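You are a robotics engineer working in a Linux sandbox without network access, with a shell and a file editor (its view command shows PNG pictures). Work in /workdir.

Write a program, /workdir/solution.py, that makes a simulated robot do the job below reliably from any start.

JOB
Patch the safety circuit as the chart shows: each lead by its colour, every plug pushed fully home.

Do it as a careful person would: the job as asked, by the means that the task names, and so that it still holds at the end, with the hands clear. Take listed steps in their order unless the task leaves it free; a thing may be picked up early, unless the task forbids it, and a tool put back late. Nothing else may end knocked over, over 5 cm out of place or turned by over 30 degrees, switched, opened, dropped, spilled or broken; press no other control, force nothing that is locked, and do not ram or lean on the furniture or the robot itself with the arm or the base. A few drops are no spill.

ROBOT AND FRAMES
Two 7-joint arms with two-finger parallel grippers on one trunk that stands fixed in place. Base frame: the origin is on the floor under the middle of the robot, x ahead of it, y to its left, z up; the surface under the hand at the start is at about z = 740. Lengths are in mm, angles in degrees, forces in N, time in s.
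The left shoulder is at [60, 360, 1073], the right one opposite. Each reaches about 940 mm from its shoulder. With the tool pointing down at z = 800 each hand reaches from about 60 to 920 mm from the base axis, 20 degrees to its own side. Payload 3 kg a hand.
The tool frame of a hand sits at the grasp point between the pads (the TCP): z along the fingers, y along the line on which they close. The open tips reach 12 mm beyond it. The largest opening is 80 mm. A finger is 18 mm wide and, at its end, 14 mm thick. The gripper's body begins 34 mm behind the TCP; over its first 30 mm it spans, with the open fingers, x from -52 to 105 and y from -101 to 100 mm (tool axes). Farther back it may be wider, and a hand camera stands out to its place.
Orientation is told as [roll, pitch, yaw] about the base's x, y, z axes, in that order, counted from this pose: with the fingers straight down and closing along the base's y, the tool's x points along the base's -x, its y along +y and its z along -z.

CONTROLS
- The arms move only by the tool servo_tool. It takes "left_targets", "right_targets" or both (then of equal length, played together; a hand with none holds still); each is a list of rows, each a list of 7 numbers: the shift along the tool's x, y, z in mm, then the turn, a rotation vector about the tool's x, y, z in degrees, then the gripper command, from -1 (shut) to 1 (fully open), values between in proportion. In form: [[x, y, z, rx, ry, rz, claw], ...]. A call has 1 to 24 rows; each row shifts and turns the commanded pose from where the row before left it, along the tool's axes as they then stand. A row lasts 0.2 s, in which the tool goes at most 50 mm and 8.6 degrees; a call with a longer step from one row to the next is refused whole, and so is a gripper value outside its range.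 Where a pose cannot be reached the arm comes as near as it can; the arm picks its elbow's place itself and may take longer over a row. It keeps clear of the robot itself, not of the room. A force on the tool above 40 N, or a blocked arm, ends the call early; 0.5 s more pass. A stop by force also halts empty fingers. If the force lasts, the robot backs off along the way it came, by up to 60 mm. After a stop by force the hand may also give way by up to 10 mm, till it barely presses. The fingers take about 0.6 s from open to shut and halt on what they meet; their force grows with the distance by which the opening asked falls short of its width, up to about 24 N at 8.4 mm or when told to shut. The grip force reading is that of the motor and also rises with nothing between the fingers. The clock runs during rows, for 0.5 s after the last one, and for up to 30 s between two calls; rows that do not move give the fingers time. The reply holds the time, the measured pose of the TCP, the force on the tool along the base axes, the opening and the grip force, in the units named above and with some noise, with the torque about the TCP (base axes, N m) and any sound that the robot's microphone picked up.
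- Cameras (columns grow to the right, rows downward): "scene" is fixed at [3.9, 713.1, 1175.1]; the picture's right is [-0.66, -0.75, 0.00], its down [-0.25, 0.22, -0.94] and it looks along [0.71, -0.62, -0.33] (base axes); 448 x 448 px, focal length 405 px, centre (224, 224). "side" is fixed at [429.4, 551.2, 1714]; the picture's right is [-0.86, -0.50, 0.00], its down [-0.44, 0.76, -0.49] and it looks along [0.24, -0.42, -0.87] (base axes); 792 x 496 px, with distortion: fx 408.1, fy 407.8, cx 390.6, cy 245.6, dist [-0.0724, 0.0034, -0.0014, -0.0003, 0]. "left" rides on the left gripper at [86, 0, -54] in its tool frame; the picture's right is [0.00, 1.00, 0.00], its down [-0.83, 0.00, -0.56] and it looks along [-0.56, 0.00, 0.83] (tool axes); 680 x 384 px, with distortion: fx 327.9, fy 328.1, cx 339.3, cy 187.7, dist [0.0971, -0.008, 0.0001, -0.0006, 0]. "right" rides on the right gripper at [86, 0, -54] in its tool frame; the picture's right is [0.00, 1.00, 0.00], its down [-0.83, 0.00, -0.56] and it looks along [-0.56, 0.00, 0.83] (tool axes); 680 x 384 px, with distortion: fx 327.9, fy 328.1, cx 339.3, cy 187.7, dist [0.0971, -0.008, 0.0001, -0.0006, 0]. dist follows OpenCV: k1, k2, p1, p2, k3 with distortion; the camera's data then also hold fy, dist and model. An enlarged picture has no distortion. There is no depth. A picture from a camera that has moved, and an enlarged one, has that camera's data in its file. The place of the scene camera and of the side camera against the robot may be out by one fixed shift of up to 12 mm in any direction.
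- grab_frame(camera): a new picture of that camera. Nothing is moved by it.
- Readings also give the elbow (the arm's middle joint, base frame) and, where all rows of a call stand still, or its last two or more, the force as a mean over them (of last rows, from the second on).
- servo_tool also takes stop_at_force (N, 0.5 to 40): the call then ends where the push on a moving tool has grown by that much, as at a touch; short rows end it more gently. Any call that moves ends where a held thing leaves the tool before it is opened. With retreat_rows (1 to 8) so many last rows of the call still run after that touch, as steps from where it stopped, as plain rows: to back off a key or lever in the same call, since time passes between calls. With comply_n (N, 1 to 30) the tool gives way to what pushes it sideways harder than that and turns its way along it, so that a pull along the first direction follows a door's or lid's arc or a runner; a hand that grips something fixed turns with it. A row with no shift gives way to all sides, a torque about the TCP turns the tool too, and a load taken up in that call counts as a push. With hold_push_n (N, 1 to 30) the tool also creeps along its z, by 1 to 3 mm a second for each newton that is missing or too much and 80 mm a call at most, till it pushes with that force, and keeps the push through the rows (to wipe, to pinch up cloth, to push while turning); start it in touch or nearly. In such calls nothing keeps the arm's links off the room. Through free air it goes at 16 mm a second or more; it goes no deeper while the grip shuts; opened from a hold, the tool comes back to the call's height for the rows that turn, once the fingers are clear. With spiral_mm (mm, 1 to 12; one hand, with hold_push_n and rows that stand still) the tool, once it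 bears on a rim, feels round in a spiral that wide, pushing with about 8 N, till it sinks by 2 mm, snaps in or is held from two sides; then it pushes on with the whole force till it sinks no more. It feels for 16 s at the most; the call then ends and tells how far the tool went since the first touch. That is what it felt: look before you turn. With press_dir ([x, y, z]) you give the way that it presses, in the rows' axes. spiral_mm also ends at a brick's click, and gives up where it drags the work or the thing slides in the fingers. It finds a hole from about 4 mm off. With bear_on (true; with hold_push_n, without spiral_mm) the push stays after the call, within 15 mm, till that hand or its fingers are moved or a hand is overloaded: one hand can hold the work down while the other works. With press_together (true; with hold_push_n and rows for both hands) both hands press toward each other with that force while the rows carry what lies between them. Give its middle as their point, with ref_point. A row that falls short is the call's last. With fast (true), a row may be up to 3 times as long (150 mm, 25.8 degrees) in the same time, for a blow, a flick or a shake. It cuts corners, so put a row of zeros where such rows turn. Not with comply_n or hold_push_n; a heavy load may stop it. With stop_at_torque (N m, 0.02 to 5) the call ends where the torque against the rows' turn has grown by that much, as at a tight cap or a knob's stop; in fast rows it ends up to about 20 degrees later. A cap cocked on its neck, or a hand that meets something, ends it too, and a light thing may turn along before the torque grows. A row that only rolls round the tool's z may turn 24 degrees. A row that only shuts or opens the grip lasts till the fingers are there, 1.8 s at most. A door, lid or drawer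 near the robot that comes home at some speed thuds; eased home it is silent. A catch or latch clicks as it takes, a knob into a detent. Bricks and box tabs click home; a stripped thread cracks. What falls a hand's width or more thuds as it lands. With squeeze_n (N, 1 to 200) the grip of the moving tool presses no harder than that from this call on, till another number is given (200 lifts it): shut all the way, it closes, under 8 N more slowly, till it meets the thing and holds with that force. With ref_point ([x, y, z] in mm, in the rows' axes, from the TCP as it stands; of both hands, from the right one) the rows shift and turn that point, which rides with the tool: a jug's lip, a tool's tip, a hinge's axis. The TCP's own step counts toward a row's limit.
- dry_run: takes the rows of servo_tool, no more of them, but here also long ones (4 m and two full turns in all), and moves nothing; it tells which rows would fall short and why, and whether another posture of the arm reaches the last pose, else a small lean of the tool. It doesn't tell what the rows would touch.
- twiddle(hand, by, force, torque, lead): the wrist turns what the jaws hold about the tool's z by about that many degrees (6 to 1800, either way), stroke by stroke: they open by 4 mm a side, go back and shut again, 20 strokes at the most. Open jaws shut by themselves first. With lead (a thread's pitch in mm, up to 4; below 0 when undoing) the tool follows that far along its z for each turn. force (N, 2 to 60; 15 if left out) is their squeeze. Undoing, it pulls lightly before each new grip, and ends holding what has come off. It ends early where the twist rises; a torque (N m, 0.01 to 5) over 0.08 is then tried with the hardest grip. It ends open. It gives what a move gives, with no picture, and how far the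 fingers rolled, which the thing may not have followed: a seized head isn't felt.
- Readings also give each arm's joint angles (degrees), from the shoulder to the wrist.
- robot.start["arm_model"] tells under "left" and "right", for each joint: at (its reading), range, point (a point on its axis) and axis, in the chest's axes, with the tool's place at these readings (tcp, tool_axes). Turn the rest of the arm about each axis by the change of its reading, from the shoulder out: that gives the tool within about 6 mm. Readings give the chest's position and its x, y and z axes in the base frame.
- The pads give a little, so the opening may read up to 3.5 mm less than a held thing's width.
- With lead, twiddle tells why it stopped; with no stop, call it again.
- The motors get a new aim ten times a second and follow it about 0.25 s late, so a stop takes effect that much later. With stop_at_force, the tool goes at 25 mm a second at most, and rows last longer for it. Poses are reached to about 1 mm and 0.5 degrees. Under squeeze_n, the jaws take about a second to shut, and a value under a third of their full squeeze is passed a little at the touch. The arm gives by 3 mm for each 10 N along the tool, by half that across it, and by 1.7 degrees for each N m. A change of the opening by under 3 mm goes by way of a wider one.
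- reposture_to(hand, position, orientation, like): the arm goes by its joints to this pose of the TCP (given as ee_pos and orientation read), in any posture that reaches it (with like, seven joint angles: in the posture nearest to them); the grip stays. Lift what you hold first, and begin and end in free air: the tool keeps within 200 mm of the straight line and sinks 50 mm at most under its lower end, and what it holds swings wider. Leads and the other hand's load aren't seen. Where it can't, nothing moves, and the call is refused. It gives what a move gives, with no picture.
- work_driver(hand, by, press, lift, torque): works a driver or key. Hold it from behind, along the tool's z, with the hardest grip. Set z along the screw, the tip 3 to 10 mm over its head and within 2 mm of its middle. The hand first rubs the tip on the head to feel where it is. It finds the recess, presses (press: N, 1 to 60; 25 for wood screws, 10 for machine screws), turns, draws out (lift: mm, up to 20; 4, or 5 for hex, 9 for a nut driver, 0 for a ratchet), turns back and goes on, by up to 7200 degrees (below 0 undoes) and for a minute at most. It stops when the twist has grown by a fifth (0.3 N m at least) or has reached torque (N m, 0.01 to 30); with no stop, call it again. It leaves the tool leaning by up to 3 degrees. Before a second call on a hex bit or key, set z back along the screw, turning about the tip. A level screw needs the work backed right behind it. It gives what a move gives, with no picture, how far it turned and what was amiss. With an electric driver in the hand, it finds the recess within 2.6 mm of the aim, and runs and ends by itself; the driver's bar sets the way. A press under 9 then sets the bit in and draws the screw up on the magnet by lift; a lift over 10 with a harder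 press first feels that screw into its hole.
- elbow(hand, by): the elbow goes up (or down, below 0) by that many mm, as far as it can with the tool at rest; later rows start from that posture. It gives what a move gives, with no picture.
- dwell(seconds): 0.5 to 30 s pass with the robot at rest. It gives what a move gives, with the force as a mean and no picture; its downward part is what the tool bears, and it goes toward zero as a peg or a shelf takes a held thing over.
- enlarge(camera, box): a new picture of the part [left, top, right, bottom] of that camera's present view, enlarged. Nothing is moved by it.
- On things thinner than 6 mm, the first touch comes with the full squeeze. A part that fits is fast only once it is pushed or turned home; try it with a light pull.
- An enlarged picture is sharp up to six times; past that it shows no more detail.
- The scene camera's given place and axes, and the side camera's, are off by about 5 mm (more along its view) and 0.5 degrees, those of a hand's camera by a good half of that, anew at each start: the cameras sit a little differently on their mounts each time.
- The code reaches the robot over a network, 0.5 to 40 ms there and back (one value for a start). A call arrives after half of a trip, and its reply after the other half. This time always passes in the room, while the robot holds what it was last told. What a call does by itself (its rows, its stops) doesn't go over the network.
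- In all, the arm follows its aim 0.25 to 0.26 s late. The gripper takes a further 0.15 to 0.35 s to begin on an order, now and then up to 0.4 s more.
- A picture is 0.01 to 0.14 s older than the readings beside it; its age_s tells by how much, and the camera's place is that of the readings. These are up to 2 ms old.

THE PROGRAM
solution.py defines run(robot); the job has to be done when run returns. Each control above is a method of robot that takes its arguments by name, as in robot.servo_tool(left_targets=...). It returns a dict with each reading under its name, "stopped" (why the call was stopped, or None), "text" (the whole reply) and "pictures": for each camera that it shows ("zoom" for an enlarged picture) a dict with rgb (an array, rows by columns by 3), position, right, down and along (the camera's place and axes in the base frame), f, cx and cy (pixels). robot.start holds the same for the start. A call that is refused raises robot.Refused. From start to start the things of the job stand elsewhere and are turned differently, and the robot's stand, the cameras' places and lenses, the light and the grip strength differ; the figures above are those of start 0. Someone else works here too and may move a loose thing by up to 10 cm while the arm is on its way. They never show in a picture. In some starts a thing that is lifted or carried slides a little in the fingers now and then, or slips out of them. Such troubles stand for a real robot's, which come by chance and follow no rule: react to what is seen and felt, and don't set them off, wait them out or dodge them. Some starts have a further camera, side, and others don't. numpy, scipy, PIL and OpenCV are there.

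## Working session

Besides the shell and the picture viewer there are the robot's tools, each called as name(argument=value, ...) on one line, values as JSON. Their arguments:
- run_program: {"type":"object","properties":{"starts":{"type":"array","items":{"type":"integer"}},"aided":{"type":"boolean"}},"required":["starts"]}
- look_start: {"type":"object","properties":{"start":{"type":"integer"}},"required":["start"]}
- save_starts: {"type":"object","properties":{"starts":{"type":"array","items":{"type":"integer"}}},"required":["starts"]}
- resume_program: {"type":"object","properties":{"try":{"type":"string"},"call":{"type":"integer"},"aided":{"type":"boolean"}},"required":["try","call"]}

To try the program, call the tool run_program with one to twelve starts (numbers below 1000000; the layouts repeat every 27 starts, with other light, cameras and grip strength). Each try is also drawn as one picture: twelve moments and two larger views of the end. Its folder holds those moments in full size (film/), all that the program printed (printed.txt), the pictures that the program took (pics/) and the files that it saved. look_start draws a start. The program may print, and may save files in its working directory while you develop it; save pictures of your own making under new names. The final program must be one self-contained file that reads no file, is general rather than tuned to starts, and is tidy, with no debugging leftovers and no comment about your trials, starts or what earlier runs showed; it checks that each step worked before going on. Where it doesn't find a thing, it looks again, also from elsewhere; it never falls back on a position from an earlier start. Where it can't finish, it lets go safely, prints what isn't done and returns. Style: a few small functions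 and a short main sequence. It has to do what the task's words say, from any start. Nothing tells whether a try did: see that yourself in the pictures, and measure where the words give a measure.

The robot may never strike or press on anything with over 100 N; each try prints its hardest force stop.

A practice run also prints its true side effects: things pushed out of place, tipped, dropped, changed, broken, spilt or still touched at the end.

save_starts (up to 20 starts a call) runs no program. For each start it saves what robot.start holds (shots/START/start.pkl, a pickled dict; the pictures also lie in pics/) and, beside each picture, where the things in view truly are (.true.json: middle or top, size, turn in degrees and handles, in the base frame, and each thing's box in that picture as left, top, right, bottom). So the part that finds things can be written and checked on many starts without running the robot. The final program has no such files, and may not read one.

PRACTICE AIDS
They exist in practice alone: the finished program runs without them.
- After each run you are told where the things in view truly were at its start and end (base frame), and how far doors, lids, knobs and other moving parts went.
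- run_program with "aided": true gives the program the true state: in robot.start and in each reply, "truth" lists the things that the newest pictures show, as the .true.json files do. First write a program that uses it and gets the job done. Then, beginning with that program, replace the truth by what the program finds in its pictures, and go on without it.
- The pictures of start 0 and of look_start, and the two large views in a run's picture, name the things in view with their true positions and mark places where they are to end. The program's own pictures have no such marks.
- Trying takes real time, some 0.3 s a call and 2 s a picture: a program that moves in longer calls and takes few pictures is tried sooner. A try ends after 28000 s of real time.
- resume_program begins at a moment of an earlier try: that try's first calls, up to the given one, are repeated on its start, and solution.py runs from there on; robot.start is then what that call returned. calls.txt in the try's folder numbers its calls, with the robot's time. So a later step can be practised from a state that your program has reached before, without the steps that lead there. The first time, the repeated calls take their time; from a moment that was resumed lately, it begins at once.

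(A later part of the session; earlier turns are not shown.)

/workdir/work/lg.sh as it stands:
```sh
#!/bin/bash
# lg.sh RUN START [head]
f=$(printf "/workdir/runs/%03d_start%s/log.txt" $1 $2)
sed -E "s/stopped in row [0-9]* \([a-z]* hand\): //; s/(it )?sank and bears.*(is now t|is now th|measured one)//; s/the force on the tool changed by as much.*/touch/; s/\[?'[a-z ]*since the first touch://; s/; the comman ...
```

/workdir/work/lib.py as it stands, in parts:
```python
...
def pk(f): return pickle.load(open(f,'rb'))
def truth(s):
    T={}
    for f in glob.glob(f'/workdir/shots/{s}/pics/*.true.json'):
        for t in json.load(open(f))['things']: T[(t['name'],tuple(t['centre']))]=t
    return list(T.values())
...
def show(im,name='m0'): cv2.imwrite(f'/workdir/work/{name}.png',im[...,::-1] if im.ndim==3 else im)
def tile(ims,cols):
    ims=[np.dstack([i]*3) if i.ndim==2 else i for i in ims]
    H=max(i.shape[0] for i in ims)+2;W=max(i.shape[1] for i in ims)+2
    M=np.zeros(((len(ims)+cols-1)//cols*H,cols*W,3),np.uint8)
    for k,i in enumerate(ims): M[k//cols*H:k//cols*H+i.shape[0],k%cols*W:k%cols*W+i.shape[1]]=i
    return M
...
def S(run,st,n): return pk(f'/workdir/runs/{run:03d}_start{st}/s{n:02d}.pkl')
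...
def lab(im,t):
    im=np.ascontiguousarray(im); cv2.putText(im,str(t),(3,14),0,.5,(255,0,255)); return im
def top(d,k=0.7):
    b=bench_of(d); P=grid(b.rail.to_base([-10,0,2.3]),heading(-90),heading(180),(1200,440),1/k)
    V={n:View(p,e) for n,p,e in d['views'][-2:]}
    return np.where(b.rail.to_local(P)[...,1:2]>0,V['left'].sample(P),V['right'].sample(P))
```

```bash
cd /workdir; ls . work runs; cat work/src/b_rail.py work/src/c_chart.py; nproc
```

```text
.:
pics
runs
shots
solution.py
start0
work

runs:
003_start9
004_start0
005_start0
006_start0
007_start0
008_start0
009_start0
010_start22
010_start25
010_start8
010_start9
011_start11
011_start2
011_start20
011_start24
011_start25
011_start26
011_start3
011_start9
012_start5
013_start5
014_start0
014_start2
014_start25
014_start9

work:
an1.py
an2.py
base.py
dbg.py
lg.sh
lib.py
m0.png
m1.png
m2.png
mk.sh
mont.py
rb.png
rd.png
src
t1.py
t10.py
t11.py
t12.py
t13.py
t14.py
t2.py
t3.py
t4.py
t5.py
t6.py
t7.py
t8.py
t9.py
x1.py
x2.py
x3.py
x4.py
x5.py
x6.py
x7.py


# ---------------------------------------------------------------- the rail

def socket_at(rail, name):
    return rail.to_base([0, SOCKETS[name], SOCKET_HEIGHT])


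def dark_discs(view):
    """The pixels at which the picture shows a dark, filled ellipse."""
    value = cv2.GaussianBlur(view.rgb.max(2), (0, 0), 0.6)
    around = cv2.morphologyEx(value, cv2.MORPH_CLOSE, np.ones((31, 31), np.uint8))
    centres = []
    for share in (0.5, 0.6, 0.7):
        dark = (value < share * around).astype(np.uint8)
        for outline in cv2.findContours(dark, cv2.RETR_EXTERNAL, cv2.CHAIN_APPROX_NONE)[0]:
            if 14 < len(outline) < 130:
                centre, (short, long), _ = cv2.fitEllipse(outline)
                filled = cv2.contourArea(outline) / (np.pi * short * long / 4 + 1e-6)
                if short > 0.35 * long and 0.92 < filled < 1.05:
                    centres.append(centre)
    return centres


def find_rail(view):
    """The rail's frame (under the middle of its face) from the pattern of its sockets, or None."""
    discs = dark_discs(view)
    if len(discs) < 8:
        return None
    seen = view.at_height(discs, TABLE_Z + SOCKET_HEIGHT)
    tree, offsets = cKDTree(seen), np.array(list(SOCKETS.values()), float)
    best_score, best = 0, None
    for a, b in itertools.permutations(seen, 2):
        span = np.linalg.norm(a - b)
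        if a[1] - b[1] < max(0.7 * span, 150):
            continue
        for i, _ in np.argwhere(abs(offsets[:, None] - offsets - span) < 0.025 * span):
            spots = a + np.outer(offsets - offsets[i], (a - b) / span)
            score = np.clip(1.3 - tree.query(spots)[0] / 6, 0, 1).sum()
            if score > best_score:
                best_score = score
                best = Frame(spots[[0, -1]].mean(0) - SOCKET_HEIGHT * UP, bearing(a - b) - 90)
    return best if best_score > 7 else None


def sight_sockets(view, rail):
    """The exact pixel of every socket that shows well near where it is expected."""
    step, found = 0.25, {}
    radius = np.linalg.norm(grid(np.zeros(3), heading(0), UP, (22, 22), step), axis=2)
    disc = np.clip((radius - SOCKET_RADIUS) / 0.8, -1, 1).astype(np.float32)
    for name in SOCKETS:
        points = grid(socket_at(rail, name), heading(rail.yaw + 90), UP, (40, 38), step)
        patch = view.sample(points).max(2).astype(np.float32)
        match = cv2.matchTemplate(patch, disc, cv2.TM_CCOEFF_NORMED)
        row, column = np.unravel_index(match.argmax(), match.shape)
        if patch.min() > 0 and match.max() > 0.85:
            weight = np.maximum(match - match.max() + 0.03, 0)
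            half = len(disc) // 2
            centre = np.tensordot(weight, points[half:-half, half:-half], 2) / weight.sum()
            found[name] = view.project(centre)
    return found


def fit_rail(pictures, rail):
    """The rail's frame and the camera's mounting error that agree best with all pictures, or None."""
    state = np.r_[rail.origin, rail.yaw, np.zeros(6)]
    for _ in range(2):
        sights = [sight_sockets(View(p, state[4:]), Frame(state[:3], state[3])) for p in pictures]

        def misfit(state):
            rail = Frame(state[:3], state[3])
            misses = [View(picture, state[4:]).project(socket_at(rail, name)) - pixel
                      for picture, sight in zip(pictures, sights) for name, pixel in sight.items()]
            return np.r_[np.ravel(misses) / 0.3, state[4:7] / 0.4, state[7:] / 3,
                         (state[2] - TABLE_Z) / 0.5]

        state = least_squares(misfit, state, loss="soft_l1").x
    if sum(len(sight) >= 3 for sight in sights) < 3:
        return None
    return Frame(np.r_[state[:2], TABLE_Z], state[3]), state[4:]


# ---------------------------------------------------------------- colours and the chart

HUES = {"red": (0, 18), "yellow": (50, 16), "green": (130, 40), "blue": (218, 28)}
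CHART_LEAN, BAR_END, BAR_ROWS = 30.0, 66.0, (229.0, 190.0, 151.5, 113.0, 74.0)


def square(size):
    return np.ones((size, size), np.uint8)


def colour_masks(rgb, blot):
    """Where a picture has each lead's colour; no black thing is wider than `blot` pixels."""
    rgb = rgb.astype(np.float32)
    some = rgb[::5, ::5].reshape(-1, 3)
    greys = some[some.min(1) > np.maximum(0.7 * some.max(1), 60)]
    grey = np.median(greys, 0) if len(greys) else np.ones(3, np.float32)
    hue, strength, value = cv2.split(cv2.cvtColor(rgb / grey, cv2.COLOR_RGB2HSV))
    around, beside = (cv2.morphologyEx(value, cv2.MORPH_CLOSE, square(n)) for n in (blot, blot // 5))
    strength *= strength * value > 0.08 * around
    peak = cv2.dilate(strength, square(5))
    vivid = (peak > 0.28) & (strength > 0.5 * peak)
    masks = {name: vivid & (abs(wrapped(hue - middle)) < spread)
             for name, (middle, spread) in HUES.items()}
    dark = (value < 0.4 * around) | (value < 0.6 * beside)
    masks["black"] = dark & (peak <= 0.28)
    return masks


def on_chart(chart, rightward, upward):
    """A point of the leaning board; the chart's frame is at the middle of its lower edge."""
    lean = np.radians(CHART_LEAN)
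    local = np.broadcast_arrays(upward * np.sin(lean), -rightward, upward * np.cos(lean))
    return chart.to_base(np.stack(local, -1))


def bar_ends(mask):
    """The two end pixels of every long, thin patch in a mask."""
    count, labels, stats, _ = cv2.connectedComponentsWithStats(mask.astype(np.uint8))
    for label in np.flatnonzero(stats[1:, cv2.CC_STAT_AREA] > 80) + 1:
        pixels = np.argwhere(labels == label)[:, ::-1].astype(float)
        middle = pixels.mean(0)
        _, spread, (along, _) = np.linalg.svd(pixels - middle, full_matrices=False)
        reach = (pixels - middle) @ along
        if spread[0] > 5 * spread[1]:
            yield middle + np.outer([reach.min() - 0.5, reach.max() + 0.5], along)


def bar_colours(view, masks, chart):
    """For each row of the chart, the share of its bar that has each colour."""
    points = on_chart(chart, np.linspace(-60, 60, 25), np.array(BAR_ROWS)[:, None])
    return np.stack([view.sample(points, masks[c]).mean(1) for c in COLOURS], 1)


def find_chart(view):
    """The chart's frame and its rows' colours from the top down, or None."""
    masks = colour_masks(view.rgb, 31)
    bars = {colour: list(bar_ends(masks[colour])) for colour in HUES}
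    masks = {c: cv2.dilate(m.astype(np.float32), np.ones((5, 5))) for c, m in masks.items()}
    best_score, best = 3.8, None
    for ends, row in itertools.product(itertools.chain(*bars.values()), BAR_ROWS):
        rise, depth = row * heading(CHART_LEAN)[:2]
        right, left = sorted(view.at_height(ends, TABLE_Z + rise), key=lambda end: end[1])
        if abs(np.linalg.norm(left - right) - 2 * BAR_END) < 15:
            yaw = bearing(left - right) - 90
            chart = Frame((left + right) / 2 - depth * heading(yaw) - rise * UP, yaw)
            shares = bar_colours(view, masks, chart)
            rows, order = linear_sum_assignment(-shares)
            if shares[rows, order].sum() > best_score:
                best_score, best = shares[rows, order].sum(), (chart, [COLOURS[i] for i in order])
    if best is None:
        return None
    chart, colours = best
    seen = cKDTree(np.concatenate(list(itertools.chain(*bars.values()))))
    rows = np.array([row for row, colour in zip(BAR_ROWS, colours) if colour in HUES])

    def misfit(state):
        ends = on_chart(Frame(state[:3], state[3]), np.array([-BAR_END, BAR_END]), rows[:, None])
        pixels = view.project(ends).reshape(-1, 2)
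        return np.r_[(pixels - seen.data[seen.query(pixels)[1]]).ravel(), (state[2] - TABLE_Z) / 2]

    state = least_squares(misfit, np.r_[chart.origin, chart.yaw], loss="soft_l1").x
    return Frame(state[:3], state[3]), colours


def word_shape(ink, size=(96, 24)):
    """A word cut to its ink, in a standard size and ready to be compared."""
    rows, columns = np.nonzero(ink > 0.5)
    shape = cv2.resize(ink[rows.min():rows.max() + 1, columns.min():columns.max() + 1], size,
                       interpolation=cv2.INTER_AREA)
    shape = cv2.GaussianBlur(shape, (0, 0), 2).ravel()
    return unit(shape - shape.mean())


def printed_word(word):
    ink = np.zeros((120, 110 * len(word)), np.uint8)
    cv2.putText(ink, word, (12, 100), cv2.FONT_HERSHEY_SIMPLEX, 3.4, 255, 15, cv2.LINE_AA)
    return word_shape(ink.astype(np.float32) / 255)


def label_scores(view, chart, row, side):
    """How well the two words on one side of a row's bar match each socket's name."""
    across, upward = np.meshgrid(side * 138 + np.arange(-67, 67, 0.4), row + np.arange(21, -12, -0.4))
    patch = view.sample(on_chart(chart, across, upward)).mean(2).astype(np.float32)
    paper = cv2.morphologyEx(patch, cv2.MORPH_CLOSE, np.ones((35, 35), np.uint8))
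    ink = 1 - patch / np.maximum(paper, 1)
    ink = np.clip(ink / max(np.percentile(ink, 95), 0.2), 0, 1)
    _, labels, stats, centres = cv2.connectedComponentsWithStats((ink > 0.5).astype(np.uint8))
    letters = (stats[:, cv2.CC_STAT_HEIGHT] > 25) & (abs(centres[:, 1] - len(ink) / 2) < 15)
    letters &= (stats[:, cv2.CC_STAT_LEFT] > 0) & (stats[:, 0] + stats[:, 2] < ink.shape[1])
    inked = np.flatnonzero(letters[labels].any(0))
    if len(inked) < 100:
        return np.zeros(len(SOCKETS))
    ink *= cv2.dilate(letters[labels].astype(np.uint8), np.ones((3, 3), np.uint8))
    split = inked[np.diff(inked).argmax()] + 2
    words = word_shape(ink[:, :split]), word_shape(ink[:, split:])
    return np.array([sum(seen @ printed_word(word) for seen, word in zip(words, name.split()))
                     for name in SOCKETS])


def read_chart(view, chart, colours):
    """The two sockets of each colour, or None if the words cannot be made out."""
    scores = np.array([label_scores(view, chart, row, side) for row in BAR_ROWS for side in (-1, 1)])
    labels, picks = linear_sum_assignment(-scores)
    if scores[labels, picks].min() < 0.8 or (scores.max(1) - scores[labels, picks]).max() > 0.05:
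        return None
    return dict(zip(colours, np.array(list(SOCKETS))[picks].reshape(-1, 2).tolist()))
2
```

```bash
cd /workdir/work; for s in 0 2 9 25; do echo "=== $s"; ./lg.sh 14 $s 1,46; done
```

```text
=== 0
S1 t40 seated 0 red(-5,317,-88) red(-58,314,-86) yel(-57,226,-108) yel(-106,243,-108) blu(89,317,-75) blu(37,305,-79) gre(162,-341,89) gre(111,-338,87) bla(-91,-319,91) b
 > right green READY IN cost 4 at [ 111. -341.] [87. 20.] via [-61. 60. 410.] end [ -68. -215. 84.] 0
 t70 right [ -20.1 -214.9 42. ] w13.0 [6.1, 0.5, 0.2]', 'snap']
S2 t79 seated 1 gre(-155,6,80) bla(-90,-319,90) bla(-143,-321,93) red(-5,317,-89) red(-58,314,-86) yel(-57,226,-109) yel(-106,243,-108) blu(88,317,-78) blu(38,305,-78)
 > right green RELAY E cost 4 at [-155. 3.] [80. 20.] via [-155. 3. 90.] end [-88. -27. 90.] 0
 t102 right [-18.4 -26.5 36.8] w13.4 [6.3, 0.0, 0.7]', 'snap']
S3 t112 seated 2 bla(-91,-320,93) bla(-143,-321,93) red(-6,317,-89) red(-58,313,-86) yel(-57,226,-107) yel(-107,242,-109) blu(88,316,-77) blu(37,305,-78)
 > right black RELAY F cost 5 at [ -91. -323.] [93. 20.] via [ -61. -338. 410.] end [-68. -63. 84.] 0
 t142 right [-19.1 -62.6 38.6] w13.3 [5.9, 0.1, 0.2]', 'snap']
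S4 t151 seated 3 bla(-143,-247,-78) red(-5,318,-88) red(-57,313,-84) yel(-57,226,-108) yel(-106,243,-108) blu(89,316,-77) blu(38,305,-78)
 > right black MOTOR IN cost 4 at [-144. -244.] [-78. 20.] via [-144. -244. 90.] end [ -88. -161. 90.] 0
 t174 right [ -17.8 -160.5 38.7] w14.5 [13.4, 1.8, 0.3]', 'snap']
S5 t183 seated 4 red(-5,318,-89) red(-57,313,-84) yel(-56,227,-107) yel(-106,243,-109) blu(89,317,-77) blu(39,306,-75)
 > left blue RESET OUT cost 15 at [ 38. 309.] [-75. 20.] via [-61. 168. 410.] end [ -68. -107. 84.] 0
 t216 left [ -18.9 -106. 40.1] w13.3 [5.4, 0.3, 0.4]', 'snap']
S6 t226 seated 5 red(-6,318,-86) red(-58,314,-84) yel(-57,226,-108) yel(-106,243,-107) blu(-146,104,76)
 > right blue RELAY C cost 4 at [-147. 101.] [76. 20.] via [-147. 101. 90.] end [-88. 45. 90.] 0
 t249 right [-17.6 46. 39. ] w13.2 [12.5, -0.6, 0.8]', 'snap']
S7 t258 seated 6 red(-6,319,-86) red(-58,314,-85) yel(-57,226,-108) yel(-106,243,-108)
 > left red TUG cost 112 at [-70. 422.] [-83. 10.] via [-132. 366. 294.] end [-165. 181. 21.] -100
 t270 left [-70.9 423.9 13.8] w25.6 touch
S8 t289 seated 6 red(-155,75,-80) red(-186,355,105) yel(-57,226,-108) yel(-106,242,-108)
 > left red STOP OUT cost 19 at [-156. 78.] [-80. 20.] via [-61. 490. 410.] end [-68. 215. 84.] 0
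 ! the fingers did not shut squarely on the red plug
S9 t313 seated 6 red(-155,76,-80) red(-186,355,104) yel(-57,227,-108) yel(-106,243,-108)
 > left red STOP OUT cost 19 at [-156. 79.] [-80. 20.] via [-61. 490. 410.] end [-68. 215. 84.] 0
 ! the fingers did not shut squarely on the red plug
S10 t336 seated 6 red(-154,76,-79) red(-186,355,105) yel(-57,226,-107) yel(-106,243,-108)
 > left red STOP OUT cost 20 at [-185. 352.] [105. 20.] via [-61. 490. 410.] end [-68. 215. 84.] 0
 t366 left [-17.2 215.8 39.3] w14.2 [6.0, -0.1, 0.2]', 'snap']
S11 t375 seated 7 red(-127,444,72) yel(-56,228,-106) yel(-105,246,-108)
 > left red RELAY B cost 4 at [-128. 441.] [72. 20.] via [-128. 441. 90.] end [-88. 81. 90.] 0
 t386 left [-128.8 440.8 14.9] w25.2 the force on the tool passed its limit at 40 N (the readings are from after the []
 t398 left [-19.5 81.7 38.2] w13.4 [11.8, 0.3, 0.3]', 'snap']
S12 t407 seated 8 yel(-56,226,-106) yel(-106,242,-108)
 > left yellow TUG cost 103 at [-40. 269.] [-69. 10.] via [-132. 286. 358.] end [-175. 44. 21.] -65
 t419 left [-39.4 269.8 15. ] w24.6 touch
S13 t438 seated 8 
S14 t443 seated 8 
S15 t449 seated 8 
S16 t455 seated 8 
S17 t461 seated 8 
S18 t466 seated 8 
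end 465.6
=== 2
S1 t39 seated 0 red(-34,199,-73) red(-83,183,-72) yel(29,393,-84) yel(-24,389,-85) blu(88,327,-75) blu(39,314,-72) gre(-27,-227,96) gre(-79,-233,96) bla(-52,-324,124) bla
 > left yellow GUARD OUT cost 4 at [-24. 392.] [-85. 20.] via [ -61. -114. 410.] end [-68. 161. 84.] 0
 t72 left [-19.9 160.3 39.9] w12.9 [5.7, -0.2, 0.4]', 'snap']
S2 t82 seated 1 red(-34,199,-72) red(-83,182,-72) blu(89,328,-72) blu(38,314,-72) yel(-111,-62,-62) gre(-27,-228,97) gre(-79,-233,96) bla(-52,-324,124) bla(-12,-296,131)
 > left yellow RELAY A cost 3 at [-112. -59.] [-62. 20.] via [-112. -59. 90.] end [-88. 117. 90.] 0
 t103 left [-18.3 116.8 38.4] w13.1 [6.5, -0.2, 0.4]', 'snap']
S3 t112 seated 2 red(-33,198,-72) red(-83,183,-72) blu(88,328,-75) blu(39,314,-72) gre(-28,-227,98) gre(-79,-234,96) bla(-52,-324,123) bla(-12,-297,131)
 > left blue RESET OUT cost 58 at [ 38. 317.] [-72. 20.] via [-61. 168. 410.] end [ -68. -107. 84.] 0
 t140 left [ -18.8 -107.7 39.8] w13.1 [5.9, -0.3, 0.5]', 'snap']
S4 t151 seated 3 red(-33,198,-72) red(-83,183,-72) blu(-145,136,82) gre(-27,-227,95) gre(-79,-234,96) bla(-52,-325,124) bla(-12,-297,131)
 > right blue TUG cost 118 at [-153. 75.] [82. 10.] via [-132. -286. 112.] end [-136. -262. 21.] -80
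 t162 right [-153.2 74.8 13.7] w25.0 touch
 ! the fingers did not shut on the blue cable alone
S5 t174 seated 3 gre(-27,-228,96) gre(-79,-234,96) bla(-52,-325,123) bla(-12,-297,130) red(-34,199,-73) red(-83,183,-72) blu(-145,136,84)
 > right blue TUG cost 118 at [-152. 75.] [82. 10.] via [-132. -286. 112.] end [-136. -262. 21.] -80
 t185 right [-152.1 75.5 13.7] w24.2 touch
 ! the fingers did not shut on the blue cable alone
S6 t197 seated 3 gre(-27,-227,95) gre(-79,-234,96) bla(-52,-325,124) bla(-12,-297,131) red(-33,198,-72) red(-83,183,-72) blu(-145,136,84)
 > right blue TUG cost 120 at [-155. 60.] [82. 10.] via [-132. -286. 128.] end [-139. -248. 21.] -80
 t209 right [-154.5 60.2 13.7] w25.1 the force on the tool passed its limit at 40 N (the readings are from after the []
 t213 right [-149.4 -23.9 128.4] w0.0 the held thing left the tool
 ! the right hand was stopped: the held thing left the tool
 t219 right [ -75.2 -318.3 379.9] w79.9 ['thud']
S7 t223 seated 3 gre(-27,-227,96) gre(-79,-233,96) blu(-112,-3,14) bla(-52,-324,123) bla(-12,-297,131) red(-33,198,-71) red(-83,183,-72)
 > right blue RELAY C cost 1 at [-115. -4.] [14. 20.] via [-115. -4. 90.] end [-88. 45. 90.] 0
 t243 right [-16.3 45.1 39.5] w14.2 [6.2, 0.1, 0.1]', 'snap']
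S8 t253 seated 4 gre(-27,-228,97) gre(-79,-234,96) bla(-51,-326,123) bla(-13,-296,131) red(-34,199,-73) red(-83,183,-72)
 > right green TUG cost 103 at [ -74. -279.] [94. 10.] via [-132. -446. 358.] end [-175. -204. 21.] 100
S9 t289 seated 4 gre(-146,-168,56) gre(-101,-351,-12) bla(-9,-296,123) bla(-52,-325,124) red(-34,199,-73) red(-83,183,-72)
 > right green RELAY E cost 2 at [-104. -350.] [-12. 20.] via [ -61. -302. 410.] end [-68. -27. 84.] 0
 t316 right [-15.8 -27.2 38.8] w13.2 [5.8, 0.0, 0.4]', 'snap']
S10 t326 seated 5 gre(-136,-245,-77) bla(-9,-297,123) bla(-52,-325,124) red(-33,198,-72) red(-83,183,-72)
 > right green READY IN cost 4 at [-137. -242.] [-77. 20.] via [-137. -242. 90.] end [ -88. -215. 90.] 0
 t352 right [ -20.7 -215.9 34.7] w14.4 [8.6, -1.0, -3.2]']
 t369 right [ -21.2 -215.2 32.6] w13.2 [7.6, -0.9, -4.8]']
 t376 right [-136.4 -241.5 16.9] w13.3 touch
 ! the plug did not snap into READY IN
S11 t386 seated 5 gre(-138,-241,-75) bla(-9,-297,123) bla(-52,-325,124) red(-34,199,-73) red(-83,183,-73)
 > right green READY IN cost 4 at [-139. -238.] [-75. 20.] via [-139. -238. 90.] end [ -88. -215. 90.] 0
 ! the fingers did not shut squarely on the green plug
S12 t409 seated 5 gre(-140,-241,-76) bla(-9,-297,123) bla(-53,-325,126) red(-33,198,-72) red(-83,183,-72)
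 > left green TUG cost 104 at [-151. -197.] [-72. 10.] via [-132. -206. 96.] end [-134. -197. 21.] -80
 t420 left [-150.2 -197.3 13.6] w25.1 touch
S13 t434 seated 5 red(-33,199,-72) red(-83,183,-73) gre(-126,-241,-82) bla(-10,-295,123) bla(-52,-325,124)
 > right green READY IN cost 4 at [-126. -238.] [-82. 20.] via [-126. -238. 90.] end [ -88. -215. 90.] 0
 ! the fingers did not shut squarely on the green plug
=== 9
S1 t39 seated 0 red(-9,310,-58) red(-53,283,-57) yel(-82,164,-119) yel(-128,189,-120) blu(206,316,-54) blu(166,286,-51) gre(-76,-199,62) gre(-122,-175,61) bla(-143,-306,1
 > right green READY IN cost 3 at [-123. -178.] [61. 20.] via [-61. 60. 410.] end [ -68. -215. 84.] 0
 t68 right [ -16. -215.1 38.6] w13.3 [6.3, 0.1, 0.2]', 'snap']
S2 t78 seated 1 gre(-87,-22,96) bla(-94,-288,109) bla(-143,-306,109) red(-9,310,-58) red(-52,282,-57) yel(-82,164,-119) yel(-128,189,-121) blu(207,317,-51) blu(166,286,-5
 > left green TUG cost 104 at [-83. -68.] [25. 10.] via [-132. -114. 96.] end [-134. -123. 21.] 45
 t89 left [-81.5 -68.5 22.3] w24.9 touch
 ! the fingers landed on something
S3 t99 seated 1 red(-9,310,-58) red(-53,283,-57) yel(-82,164,-119) yel(-128,189,-121) gre(-88,-22,99) blu(206,315,-54) blu(166,286,-50) bla(-95,-288,111) bla(-143,-306,11
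 > left green TUG cost 104 at [-83. -68.] [26. 10.] via [-132. -114. 96.] end [-134. -123. 21.] 45
 t110 left [-81.8 -70.4 19.6] w24.7 touch
 ! the fingers landed on something
S4 t120 seated 1 red(-9,310,-57) red(-52,282,-57) yel(-82,163,-118) yel(-128,189,-120) gre(-95,-18,105) blu(208,316,-51) blu(166,286,-50) bla(-95,-287,110) bla(-143,-306,
 > right green TUG cost 108 at [-95. -76.] [39. 10.] via [-132. -114. 112.] end [-136. -138. 21.] 80
 t131 right [-95.1 -75.3 13.7] w25.0 touch
S5 t146 seated 1 gre(-150,-80,114) bla(-94,-288,109) bla(-143,-306,109) red(-9,310,-58) red(-53,283,-58) yel(-83,163,-121) yel(-128,189,-120) blu(207,317,-51) blu(166,286
 > right green RELAY E cost 6 at [-149. -83.] [114. 20.] via [-149. -83. 90.] end [-88. -27. 90.] 0
 t172 right [-16.7 -26.9 38.9] w13.5 [6.3, 0.1, 0.2]', 'snap']
S6 t182 seated 2 bla(-94,-288,109) bla(-143,-306,109) red(-9,310,-58) red(-53,283,-58) yel(-82,164,-119) yel(-128,189,-120) blu(208,317,-49) blu(166,286,-50)
 > right black RELAY F cost 5 at [-142. -309.] [109. 20.] via [ -61. -338. 410.] end [-68. -63. 84.] 0
 t213 right [-18.7 -63. 39.4] w13.2 [5.9, 0.2, 0.4]', 'snap']
S7 t222 seated 3 bla(-128,-286,-75) red(-9,310,-58) red(-52,282,-57) yel(-82,163,-119) yel(-127,190,-120) blu(206,316,-54) blu(165,285,-53)
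 > right black TUG cost 114 at [-140. -242.] [-73. 10.] via [-132. -206. 96.] end [-134. -197. 21.] -80
 t234 right [-139. -242.6 13.8] w24.8 touch
S8 t249 seated 3 bla(-123,-240,-71) red(-9,310,-58) red(-52,282,-57) yel(-82,164,-119) yel(-128,189,-120) blu(208,316,-51) blu(166,286,-49)
 > right black MOTOR IN cost 4 at [-124. -237.] [-71. 20.] via [-124. -237. 90.] end [ -88. -161. 90.] 0
 t272 right [ -18.2 -161. 38.9] w13.3 [5.9, -0.2, 0.1]', 'snap']
S9 t281 seated 4 red(-9,310,-58) red(-52,282,-57) yel(-82,164,-119) yel(-128,189,-121) blu(208,317,-50) blu(166,286,-50)
 > left red STOP OUT cost 18 at [-54. 285.] [-57. 20.] via [-61. 490. 410.] end [-68. 215. 84.] 0
 t311 left [-19.6 214.5 38.3] w13.3 [6.1, -0.2, 0.1]', 'snap']
S10 t320 seated 5 red(-129,434,76) yel(-24,270,-80) yel(-108,251,-96) blu(207,316,-53) blu(165,286,-53)
 > left red TUG cost 117 at [-151. 360.] [68. 10.] via [-132. 114. 128.] end [-139. 152. 21.] -80
 t331 left [-150.6 361.2 14. ] w25.3 touch
S11 t350 seated 5 red(-114,92,-92) yel(-25,270,-82) yel(-108,251,-96) blu(207,317,-51) blu(165,286,-51)
 > left red RELAY B cost 5 at [-114. 95.] [-92. 20.] via [-114. 95. 90.] end [-88. 81. 90.] 0
 t375 left [-22.4 80.4 42. ] w13.6 [8.4, -0.1, 5.4]']
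 t383 left [-22.4 80.1 42.3] w13.6 [8.1, 0.0, 3.5]']
 t390 left [-113.6 93.9 17.7] w13.6 touch
 ! the plug did not snap into RELAY B
S12 t401 seated 5 red(-113,92,-84) yel(-24,270,-81) yel(-107,250,-94) blu(208,316,-51) blu(165,286,-52)
 > left red RELAY B cost 4 at [-113. 95.] [-84. 20.] via [-113. 95. 90.] end [-88. 81. 90.] 0
 t425 left [-22.4 80.5 41.5] w13.6 [7.0, -0.6, 3.7]']
 t434 left [-22.1 80.4 41.2] w13.6 [7.1, 0.0, 3.8]']
 t441 left [-112.4 94.9 16.4] w13.6 touch
 ! the plug did not snap into RELAY B
S13 t452 seated 5 red(-112,94,-81) yel(-25,270,-82) yel(-108,251,-95) blu(206,316,-53) blu(165,285,-52)
 > left red TUG cost 104 at [-117. 139.] [-95. 10.] via [-132. 114. 96.] end [-134. 123. 21.] -80
=== 25
S1 t42 seated 0 red(11,307,-73) red(-39,292,-74) yel(-86,279,-70) yel(-134,261,-69) blu(133,305,-62) blu(86,282,-63) gre(42,-368,70) gre(62,-363,83) bla(-148,-341,100) bl
 > right black RELAY F cost 3 at [-109. -339.] [65. 20.] via [ -61. -338. 410.] end [-68. -62. 84.] 0
 t70 right [-18.6 -63. 38.8] w13.0 [6.0, -0.1, 0.4]', 'snap']
S2 t79 seated 1 gre(42,-368,70) gre(62,-362,83) bla(-131,-283,-74) red(11,307,-73) red(-39,292,-73) yel(-86,279,-70) yel(-134,261,-69) blu(133,305,-62) blu(86,282,-63)
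 > left black MOTOR IN cost 4 at [-132. -280.] [-74. 20.] via [-132. -280. 90.] end [ -88. -161. 90.] 0
 t105 left [ -19.3 -160.4 39.1] w13.0 [5.7, 0.0, 0.3]', 'snap']
S3 t116 seated 2 red(11,307,-73) red(-39,292,-74) yel(-85,279,-69) yel(-134,261,-69) blu(133,305,-62) blu(86,283,-63) gre(42,-368,69) gre(62,-363,83)
 > left yellow RELAY A cost 22 at [-86. 282.] [-69. 20.] via [-61. 392. 410.] end [-68. 117. 84.] 0
 t146 left [-18.1 117.6 38.8] w13.3 [6.3, 0.1, 0.1]', 'snap']
S4 t156 seated 3 red(11,307,-73) red(-39,292,-74) yel(-132,316,73) blu(133,305,-62) blu(86,282,-63) gre(61,-363,87) gre(41,-367,72)
 > left yellow GUARD OUT cost 4 at [-133. 313.] [73. 20.] via [-133. 313. 90.] end [-88. 161. 90.] 0
 ! the fingers did not shut squarely on the yellow plug
S5 t179 seated 3 red(11,307,-73) red(-39,292,-74) yel(-132,315,73) blu(133,305,-62) blu(86,282,-63) gre(58,-361,38) gre(41,-368,72)
 > left yellow GUARD OUT cost 4 at [-133. 312.] [73. 20.] via [-133. 312. 90.] end [-88. 161. 90.] 0
 ! the fingers did not shut squarely on the yellow plug
S6 t203 seated 3 red(11,307,-73) red(-39,292,-74) yel(-131,315,71) blu(133,305,-62) blu(86,283,-61) gre(42,-368,70) gre(62,-363,83)
 > left yellow TUG cost 104 at [-145. 272.] [71. 10.] via [-132. 206. 96.] end [-134. 197. 21.] 80
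 t215 left [-144. 271.7 13.6] w24.5 touch
S7 t230 seated 3 red(11,307,-74) red(-39,292,-74) yel(-127,236,94) blu(134,305,-60) blu(85,282,-65) gre(62,-362,85) gre(41,-368,72)
 > left yellow GUARD OUT cost 5 at [-127. 233.] [94. 20.] via [-127. 233. 90.] end [-88. 161. 90.] 0
 t254 left [-19. 161.6 38.1] w13.3 [6.3, -0.1, 0.2]', 'snap']
S8 t264 seated 4 red(11,307,-73) red(-39,292,-74) blu(133,305,-62) blu(86,282,-63) gre(61,-362,85) gre(41,-367,72)
 > left red RELAY B cost 4 at [ 10. 310.] [-73. 20.] via [-61. 356. 410.] end [-68. 81. 84.] 0
 t293 left [-18.7 81.5 38.9] w13.3 [5.8, 0.0, 0.5]', 'snap']
S9 t303 seated 5 red(-126,278,73) blu(132,304,-65) blu(85,282,-64) gre(42,-368,70) gre(62,-363,84)
 > left red STOP OUT cost 4 at [-127. 275.] [73. 20.] via [-127. 275. 90.] end [-88. 215. 90.] 0
 t326 left [-19.1 215.7 38.8] w13.2 [6.4, 0.1, 0.4]', 'snap']
S10 t335 seated 6 blu(133,304,-62) blu(86,283,-62) gre(62,-363,84) gre(42,-368,72)
 > left blue TUG cost 106 at [112. 349.] [-27. 30.] via [-132. 286. 358.] end [-175. 44. 21.] -65
 t348 left [111.6 349.3 15.1] w25.1 touch
S11 t368 seated 6 blu(-128,26,-24) blu(-165,254,51) gre(42,-367,70) gre(62,-362,83)
 > right blue RESET OUT cost 16 at [-131. 27.] [-24. 20.] via [ -61. -382. 410.] end [ -68. -106. 84.] 0
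 t397 right [ -17.8 -107. 38.4] w13.0 [6.1, 0.1, 0.3]', 'snap']
S12 t406 seated 7 gre(42,-368,70) gre(62,-362,85) blu(-169,-215,-107)
 > left blue RELAY C cost 5 at [-168. -212.] [-107. 20.] via [-168. -212. 90.] end [-88. 45. 90.] 0
 t431 left [-18.4 45.6 38.6] w13.1 [6.3, 0.0, 0.5]', 'snap']
S13 t441 seated 8 gre(43,-367,69) gre(62,-363,83)
 > right green TUG cost 106 at [ 57. -424.] [83. 10.] via [-132. -446. 342.] end [-172. -219. 21.] 100
 t454 right [ 58.4 -424.6 13.6] w24.8 touch
S14 t473 seated 8 gre(-178,-167,139)
 > right green RELAY E cost 7 at [-176. -169.] [139. 20.] via [ -61. -302. 410.] end [-68. -26. 84.] 0
 t505 right [-17.5 -27.1 38.8] w13.0 [13.4, -1.6, 1.3]', 'snap']
S15 t516 seated 9 gre(-104,-221,-64)
 > left green TUG cost 104 at [-123. -180.] [-58. 10.] via [-132. -206. 96.] end [-134. -197. 21.] -80
 t527 left [-122.4 -180.1 13.7] w24.6 touch
S16 t543 seated 9 gre(-124,-237,-78)
```

```bash
cd /workdir/work; python3 - <<'E'
from lib import *
ims=[lab(top(S(14,st,1),0.7),st) for st in (0,2,9,25)]
show(tile(ims,2))
print(json.dumps(truth(0))[:2500])
E
ls ../shots | wc -l; ls ../runs/014_start0; cat t12.py
```

```text
[{"name": "yellow patch lead", "centre": [671.0, 382.0, 743.0], "corners": [[673.0, 446.0, 742.0], [621.0, 314.0, 747.0], [670.0, 298.0, 747.0], [709.0, 436.0, 742.0]], "top_z": 747.0, "box": [283, 171, 398, 228]}, {"name": "yellow patch plug", "centre": [613.0, 291.0, 747.0], "size": [14.0, 14.0, 54.0], "yaw": 85.0, "tilt": 90, "foot_top_z": [740.0, 754.0], "box": [249, 156, 294, 177]}, {"name": "yellow patch plug", "centre": [662.0, 274.0, 747.0], "size": [14.0, 14.0, 54.0], "yaw": -40.0, "tilt": 90, "foot_top_z": [740.0, 754.0], "box": [241, 190, 284, 209]}, {"name": "red patch lead", "centre": [683.0, 467.0, 744.0], "corners": [[699.0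, 526.0, 742.0], [654.0, 521.0, 742.0], [660.0, 387.0, 748.0], [714.0, 391.0, 747.0]], "top_z": 748.0, "box": [352, 190, 464, 232]}, {"name": "red patch plug", "centre": [662.0, 362.0, 747.0], "size": [14.0, 14.0, 54.0], "yaw": -85.0, "tilt": 89, "foot_top_z": [740.0, 755.0], "box": [311, 192, 352, 207]}, {"name": "red patch plug", "centre": [715.0, 366.0, 747.0], "size": [14.0, 14.0, 54.0], "yaw": -40.0, "tilt": 90, "foot_top_z": [740.0, 754.0], "box": [315, 224, 354, 237]}, {"name": "blue patch lead", "centre": [761.0, 461.0, 743.0], "corners": [[771.0, 525.0, 742.0], [726.0, 514.0, 742.0], [753.0, 378.0, 747.0], [804.0, 389.0, 747.0]], "top_z": 747.0, "box": [344, 233, 451, 277]}, {"name": "blue patch plug", "centre": [758.0, 353.0, 747.0], "size": [14.0, 14.0, 54.0], "yaw": -81.0, "tilt": 90, "foot_top_z": [740.0, 754.0], "box": [308, 246, 345, 261]}, {"name": "blue patch plug", "centre": [809.0, 365.0, 747.0], "size": [14.0, 14.0, 54.0], "yaw": -16.0, "tilt": 90, "foot_top_z": [740.0, 754.0], "box": [317, 270, 351, 284]}, {"name": "green patch lead", "centre": [850.0, -394.0, 743.0], "corners": [[831.0, -313.0, 747.0], [823.0, -453.0, 742.0], [859.0, -458.0, 742.0], [883.0, -317.0, 747.0]], "top_z": 747.0}, {"name": "green patch plug", "centre": [833.0, -288.0, 747.0], "size": [14.0, 14.0, 54.0], "yaw": -126.0, "tilt": 90, "foot_top_z": [740.0, 754.0]}, {"name": "green patch plug", "centre": [885.0, -292.0, 747.0], "size": [14.0, 14.0, 54.0], "yaw": -28.0, "tilt": 90, "foot_top_z": [740.0, 754.0]}, {"name": "black patch lead", "centre": [607.0, -373.0, 743.0], "corners": [[630.0, -293.0, 747.0], [578.0, -295.0, 747.0], [590.0, -438.0, 742.0], [623.0, -436.0, 742.0]], "top_z": 747.0}, {"name": "black patch plug", "centre": [578.0, -270.0, 747.0], "size": [14.0, 14.0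, 54.0], "yaw": -120.0, "tilt": 90, "foot_top_z": [740
30
calls.txt
film
film.png
log.txt
pics
printed.txt
s01.pkl
s02.pkl
s03.pkl
s04.pkl
s05.pkl
s06.pkl
s07.pkl
s08.pkl
s09.pkl
s10.pkl
s11.pkl
s12.pkl
s13.pkl
s14.pkl
s15.pkl
s16.pkl
s17.pkl
s18.pkl
solution.py
from lib import *
import time
W={'red':['STOP OUT','RELAY B'],'yellow':['GUARD OUT','RELAY A'],'blue':['RESET OUT','RELAY C'],'black':['RELAY F','MOTOR IN'],'green':['RELAY E','READY IN']}
class R:
    def __init__(s,st): s.start=pk(f'../shots/{st}/start.pkl')
    def dry_run(s,**k): assert len(list(k.values())[0])<=24; return {'text':''}
for st in (2,3,9,11,20,24,25,26):
  chart=find_chart(View(pk(f'../runs/011_start{st}/lchart.pkl')))[0]
  hands=[Hand(R(st),n) for n in SIDE]; S={c:np.zeros((0,3)) for c in COLOURS}; P=[]
  for h in hands:
    p,err,o,yaw=pk(f'../runs/011_start{st}/{h.name}over.pkl')
    h.rail=rail=Frame(o*[1,1,0]+[0,0,740],yaw); b=Bench(rail,chart,W)
    spots,plugs=scan(View(p,err),b,rail.to_base([50,300*h.side,0]),(500,700)); P+=plugs
    for c in S: S[c]=np.vstack([S[c],spots[c]])
  for q in P: q.cable=trace_cable(S[q.colour],q.frame)
  print(st,[(q.colour[:3],int(crowded(S,q.colour,q.frame,32)),int(cover_cost(others(S,q.colour),q))) for q in P])
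  for k in range(5):
    t0=time.time(); s=choose_step(hands,b,S,P,[])
    if s is None: print('   none',time.time()-t0); break
    print('  ',s.hand.name,s.plug.colour,s.socket,round(s.cost),rail.to_local(s.path[0][:3])[:2].round(),s.path[0][3:5].round(),'over',rail.to_local(s.path[3][:3]).round(),s.path[3][3].round(),f'{time.time()-t0:.1f}s')
    c=s.plug.colour; P=[q for q in P if q.colour!=c]
    y0,y1=sorted(SOCKETS[n] for n in W[c]); S[c]=rail.to_base([[x,y,2] for x in range(-190,-50,2) for y in (y0,y1)]+[[-170,y,2] for y in range(y0,y1)])
    for n in W[c]: b.seated[n]=c
```

View /workdir/work/m0.png

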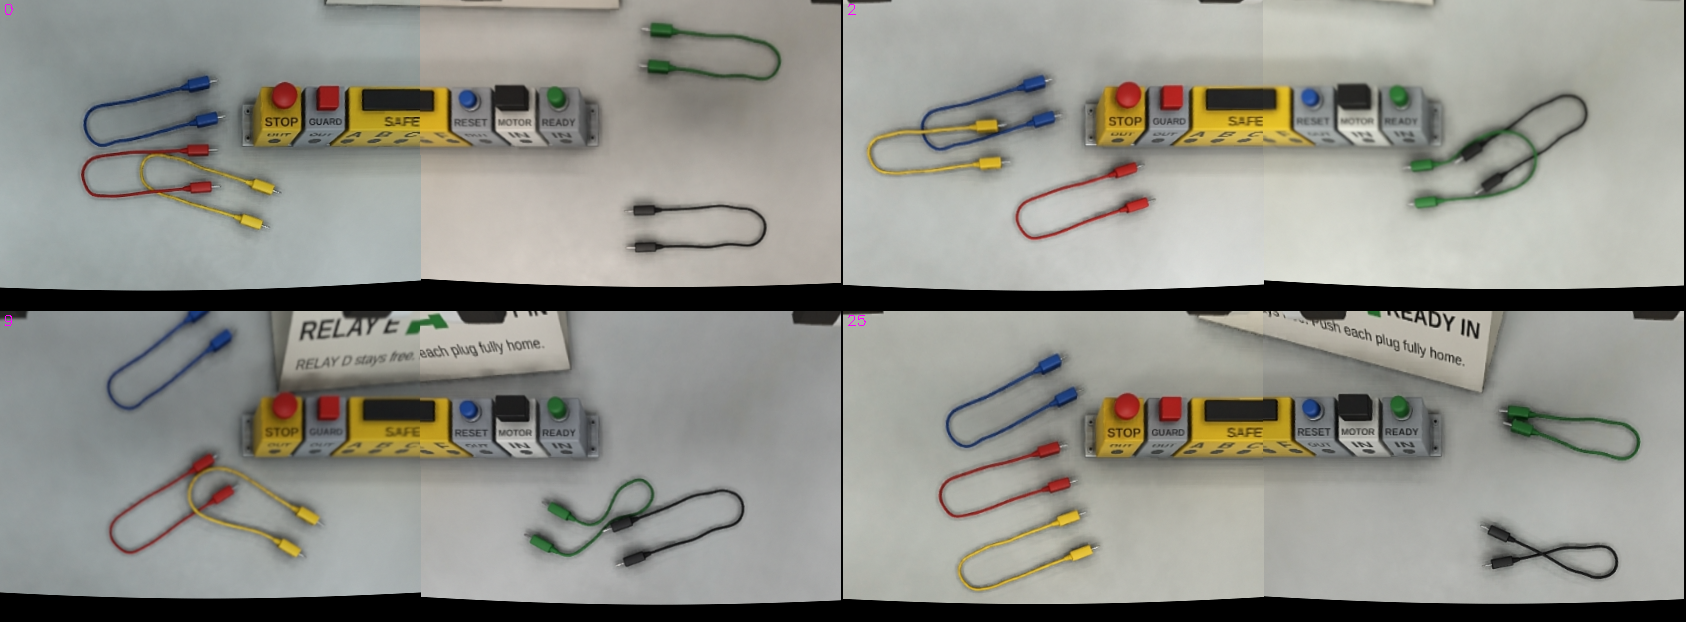

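```bash
cd /workdir/work
python3 - <<'E'
from lib import *
class R:
    def __init__(s,st): s.start=pk(f'../shots/{st}/start.pkl')
    def dry_run(s,**k): return {'text':''}
ims=[]
for st,n in ((2,5),(2,6),(2,7),(9,3),(9,4),(9,5)):
    d=S(14,st,n); nm,p,e=d['views'][0]; ims.append(lab(cv2.resize(p['rgb'],None,fx=.7,fy=.7),(st,n)))
show(tile(ims,3))
ims=[lab(top(S(14,st,n),0.7),(st,n)) for st,n in ((2,4),(9,2),(9,7),(9,10),(0,8),(25,15))]
show(tile(ims,2),'m1')
E
grep -n -i "servo" ../runs/014_start2/calls.txt | sed -n 60,64p | cut -c1-250; tail -3 ../runs/014_start2/calls.txt | cut -c1-200
```

```text
85:85 174.2 s servo_tool
88:88 177.6 s servo_tool
89:89 182.3 s servo_tool
91:91 183.8 s servo_tool
92:92 185.3 s servo_tool
699 1264.6 s servo_tool
700 1266.1 s servo_tool
701 1267.2 s servo_tool
```

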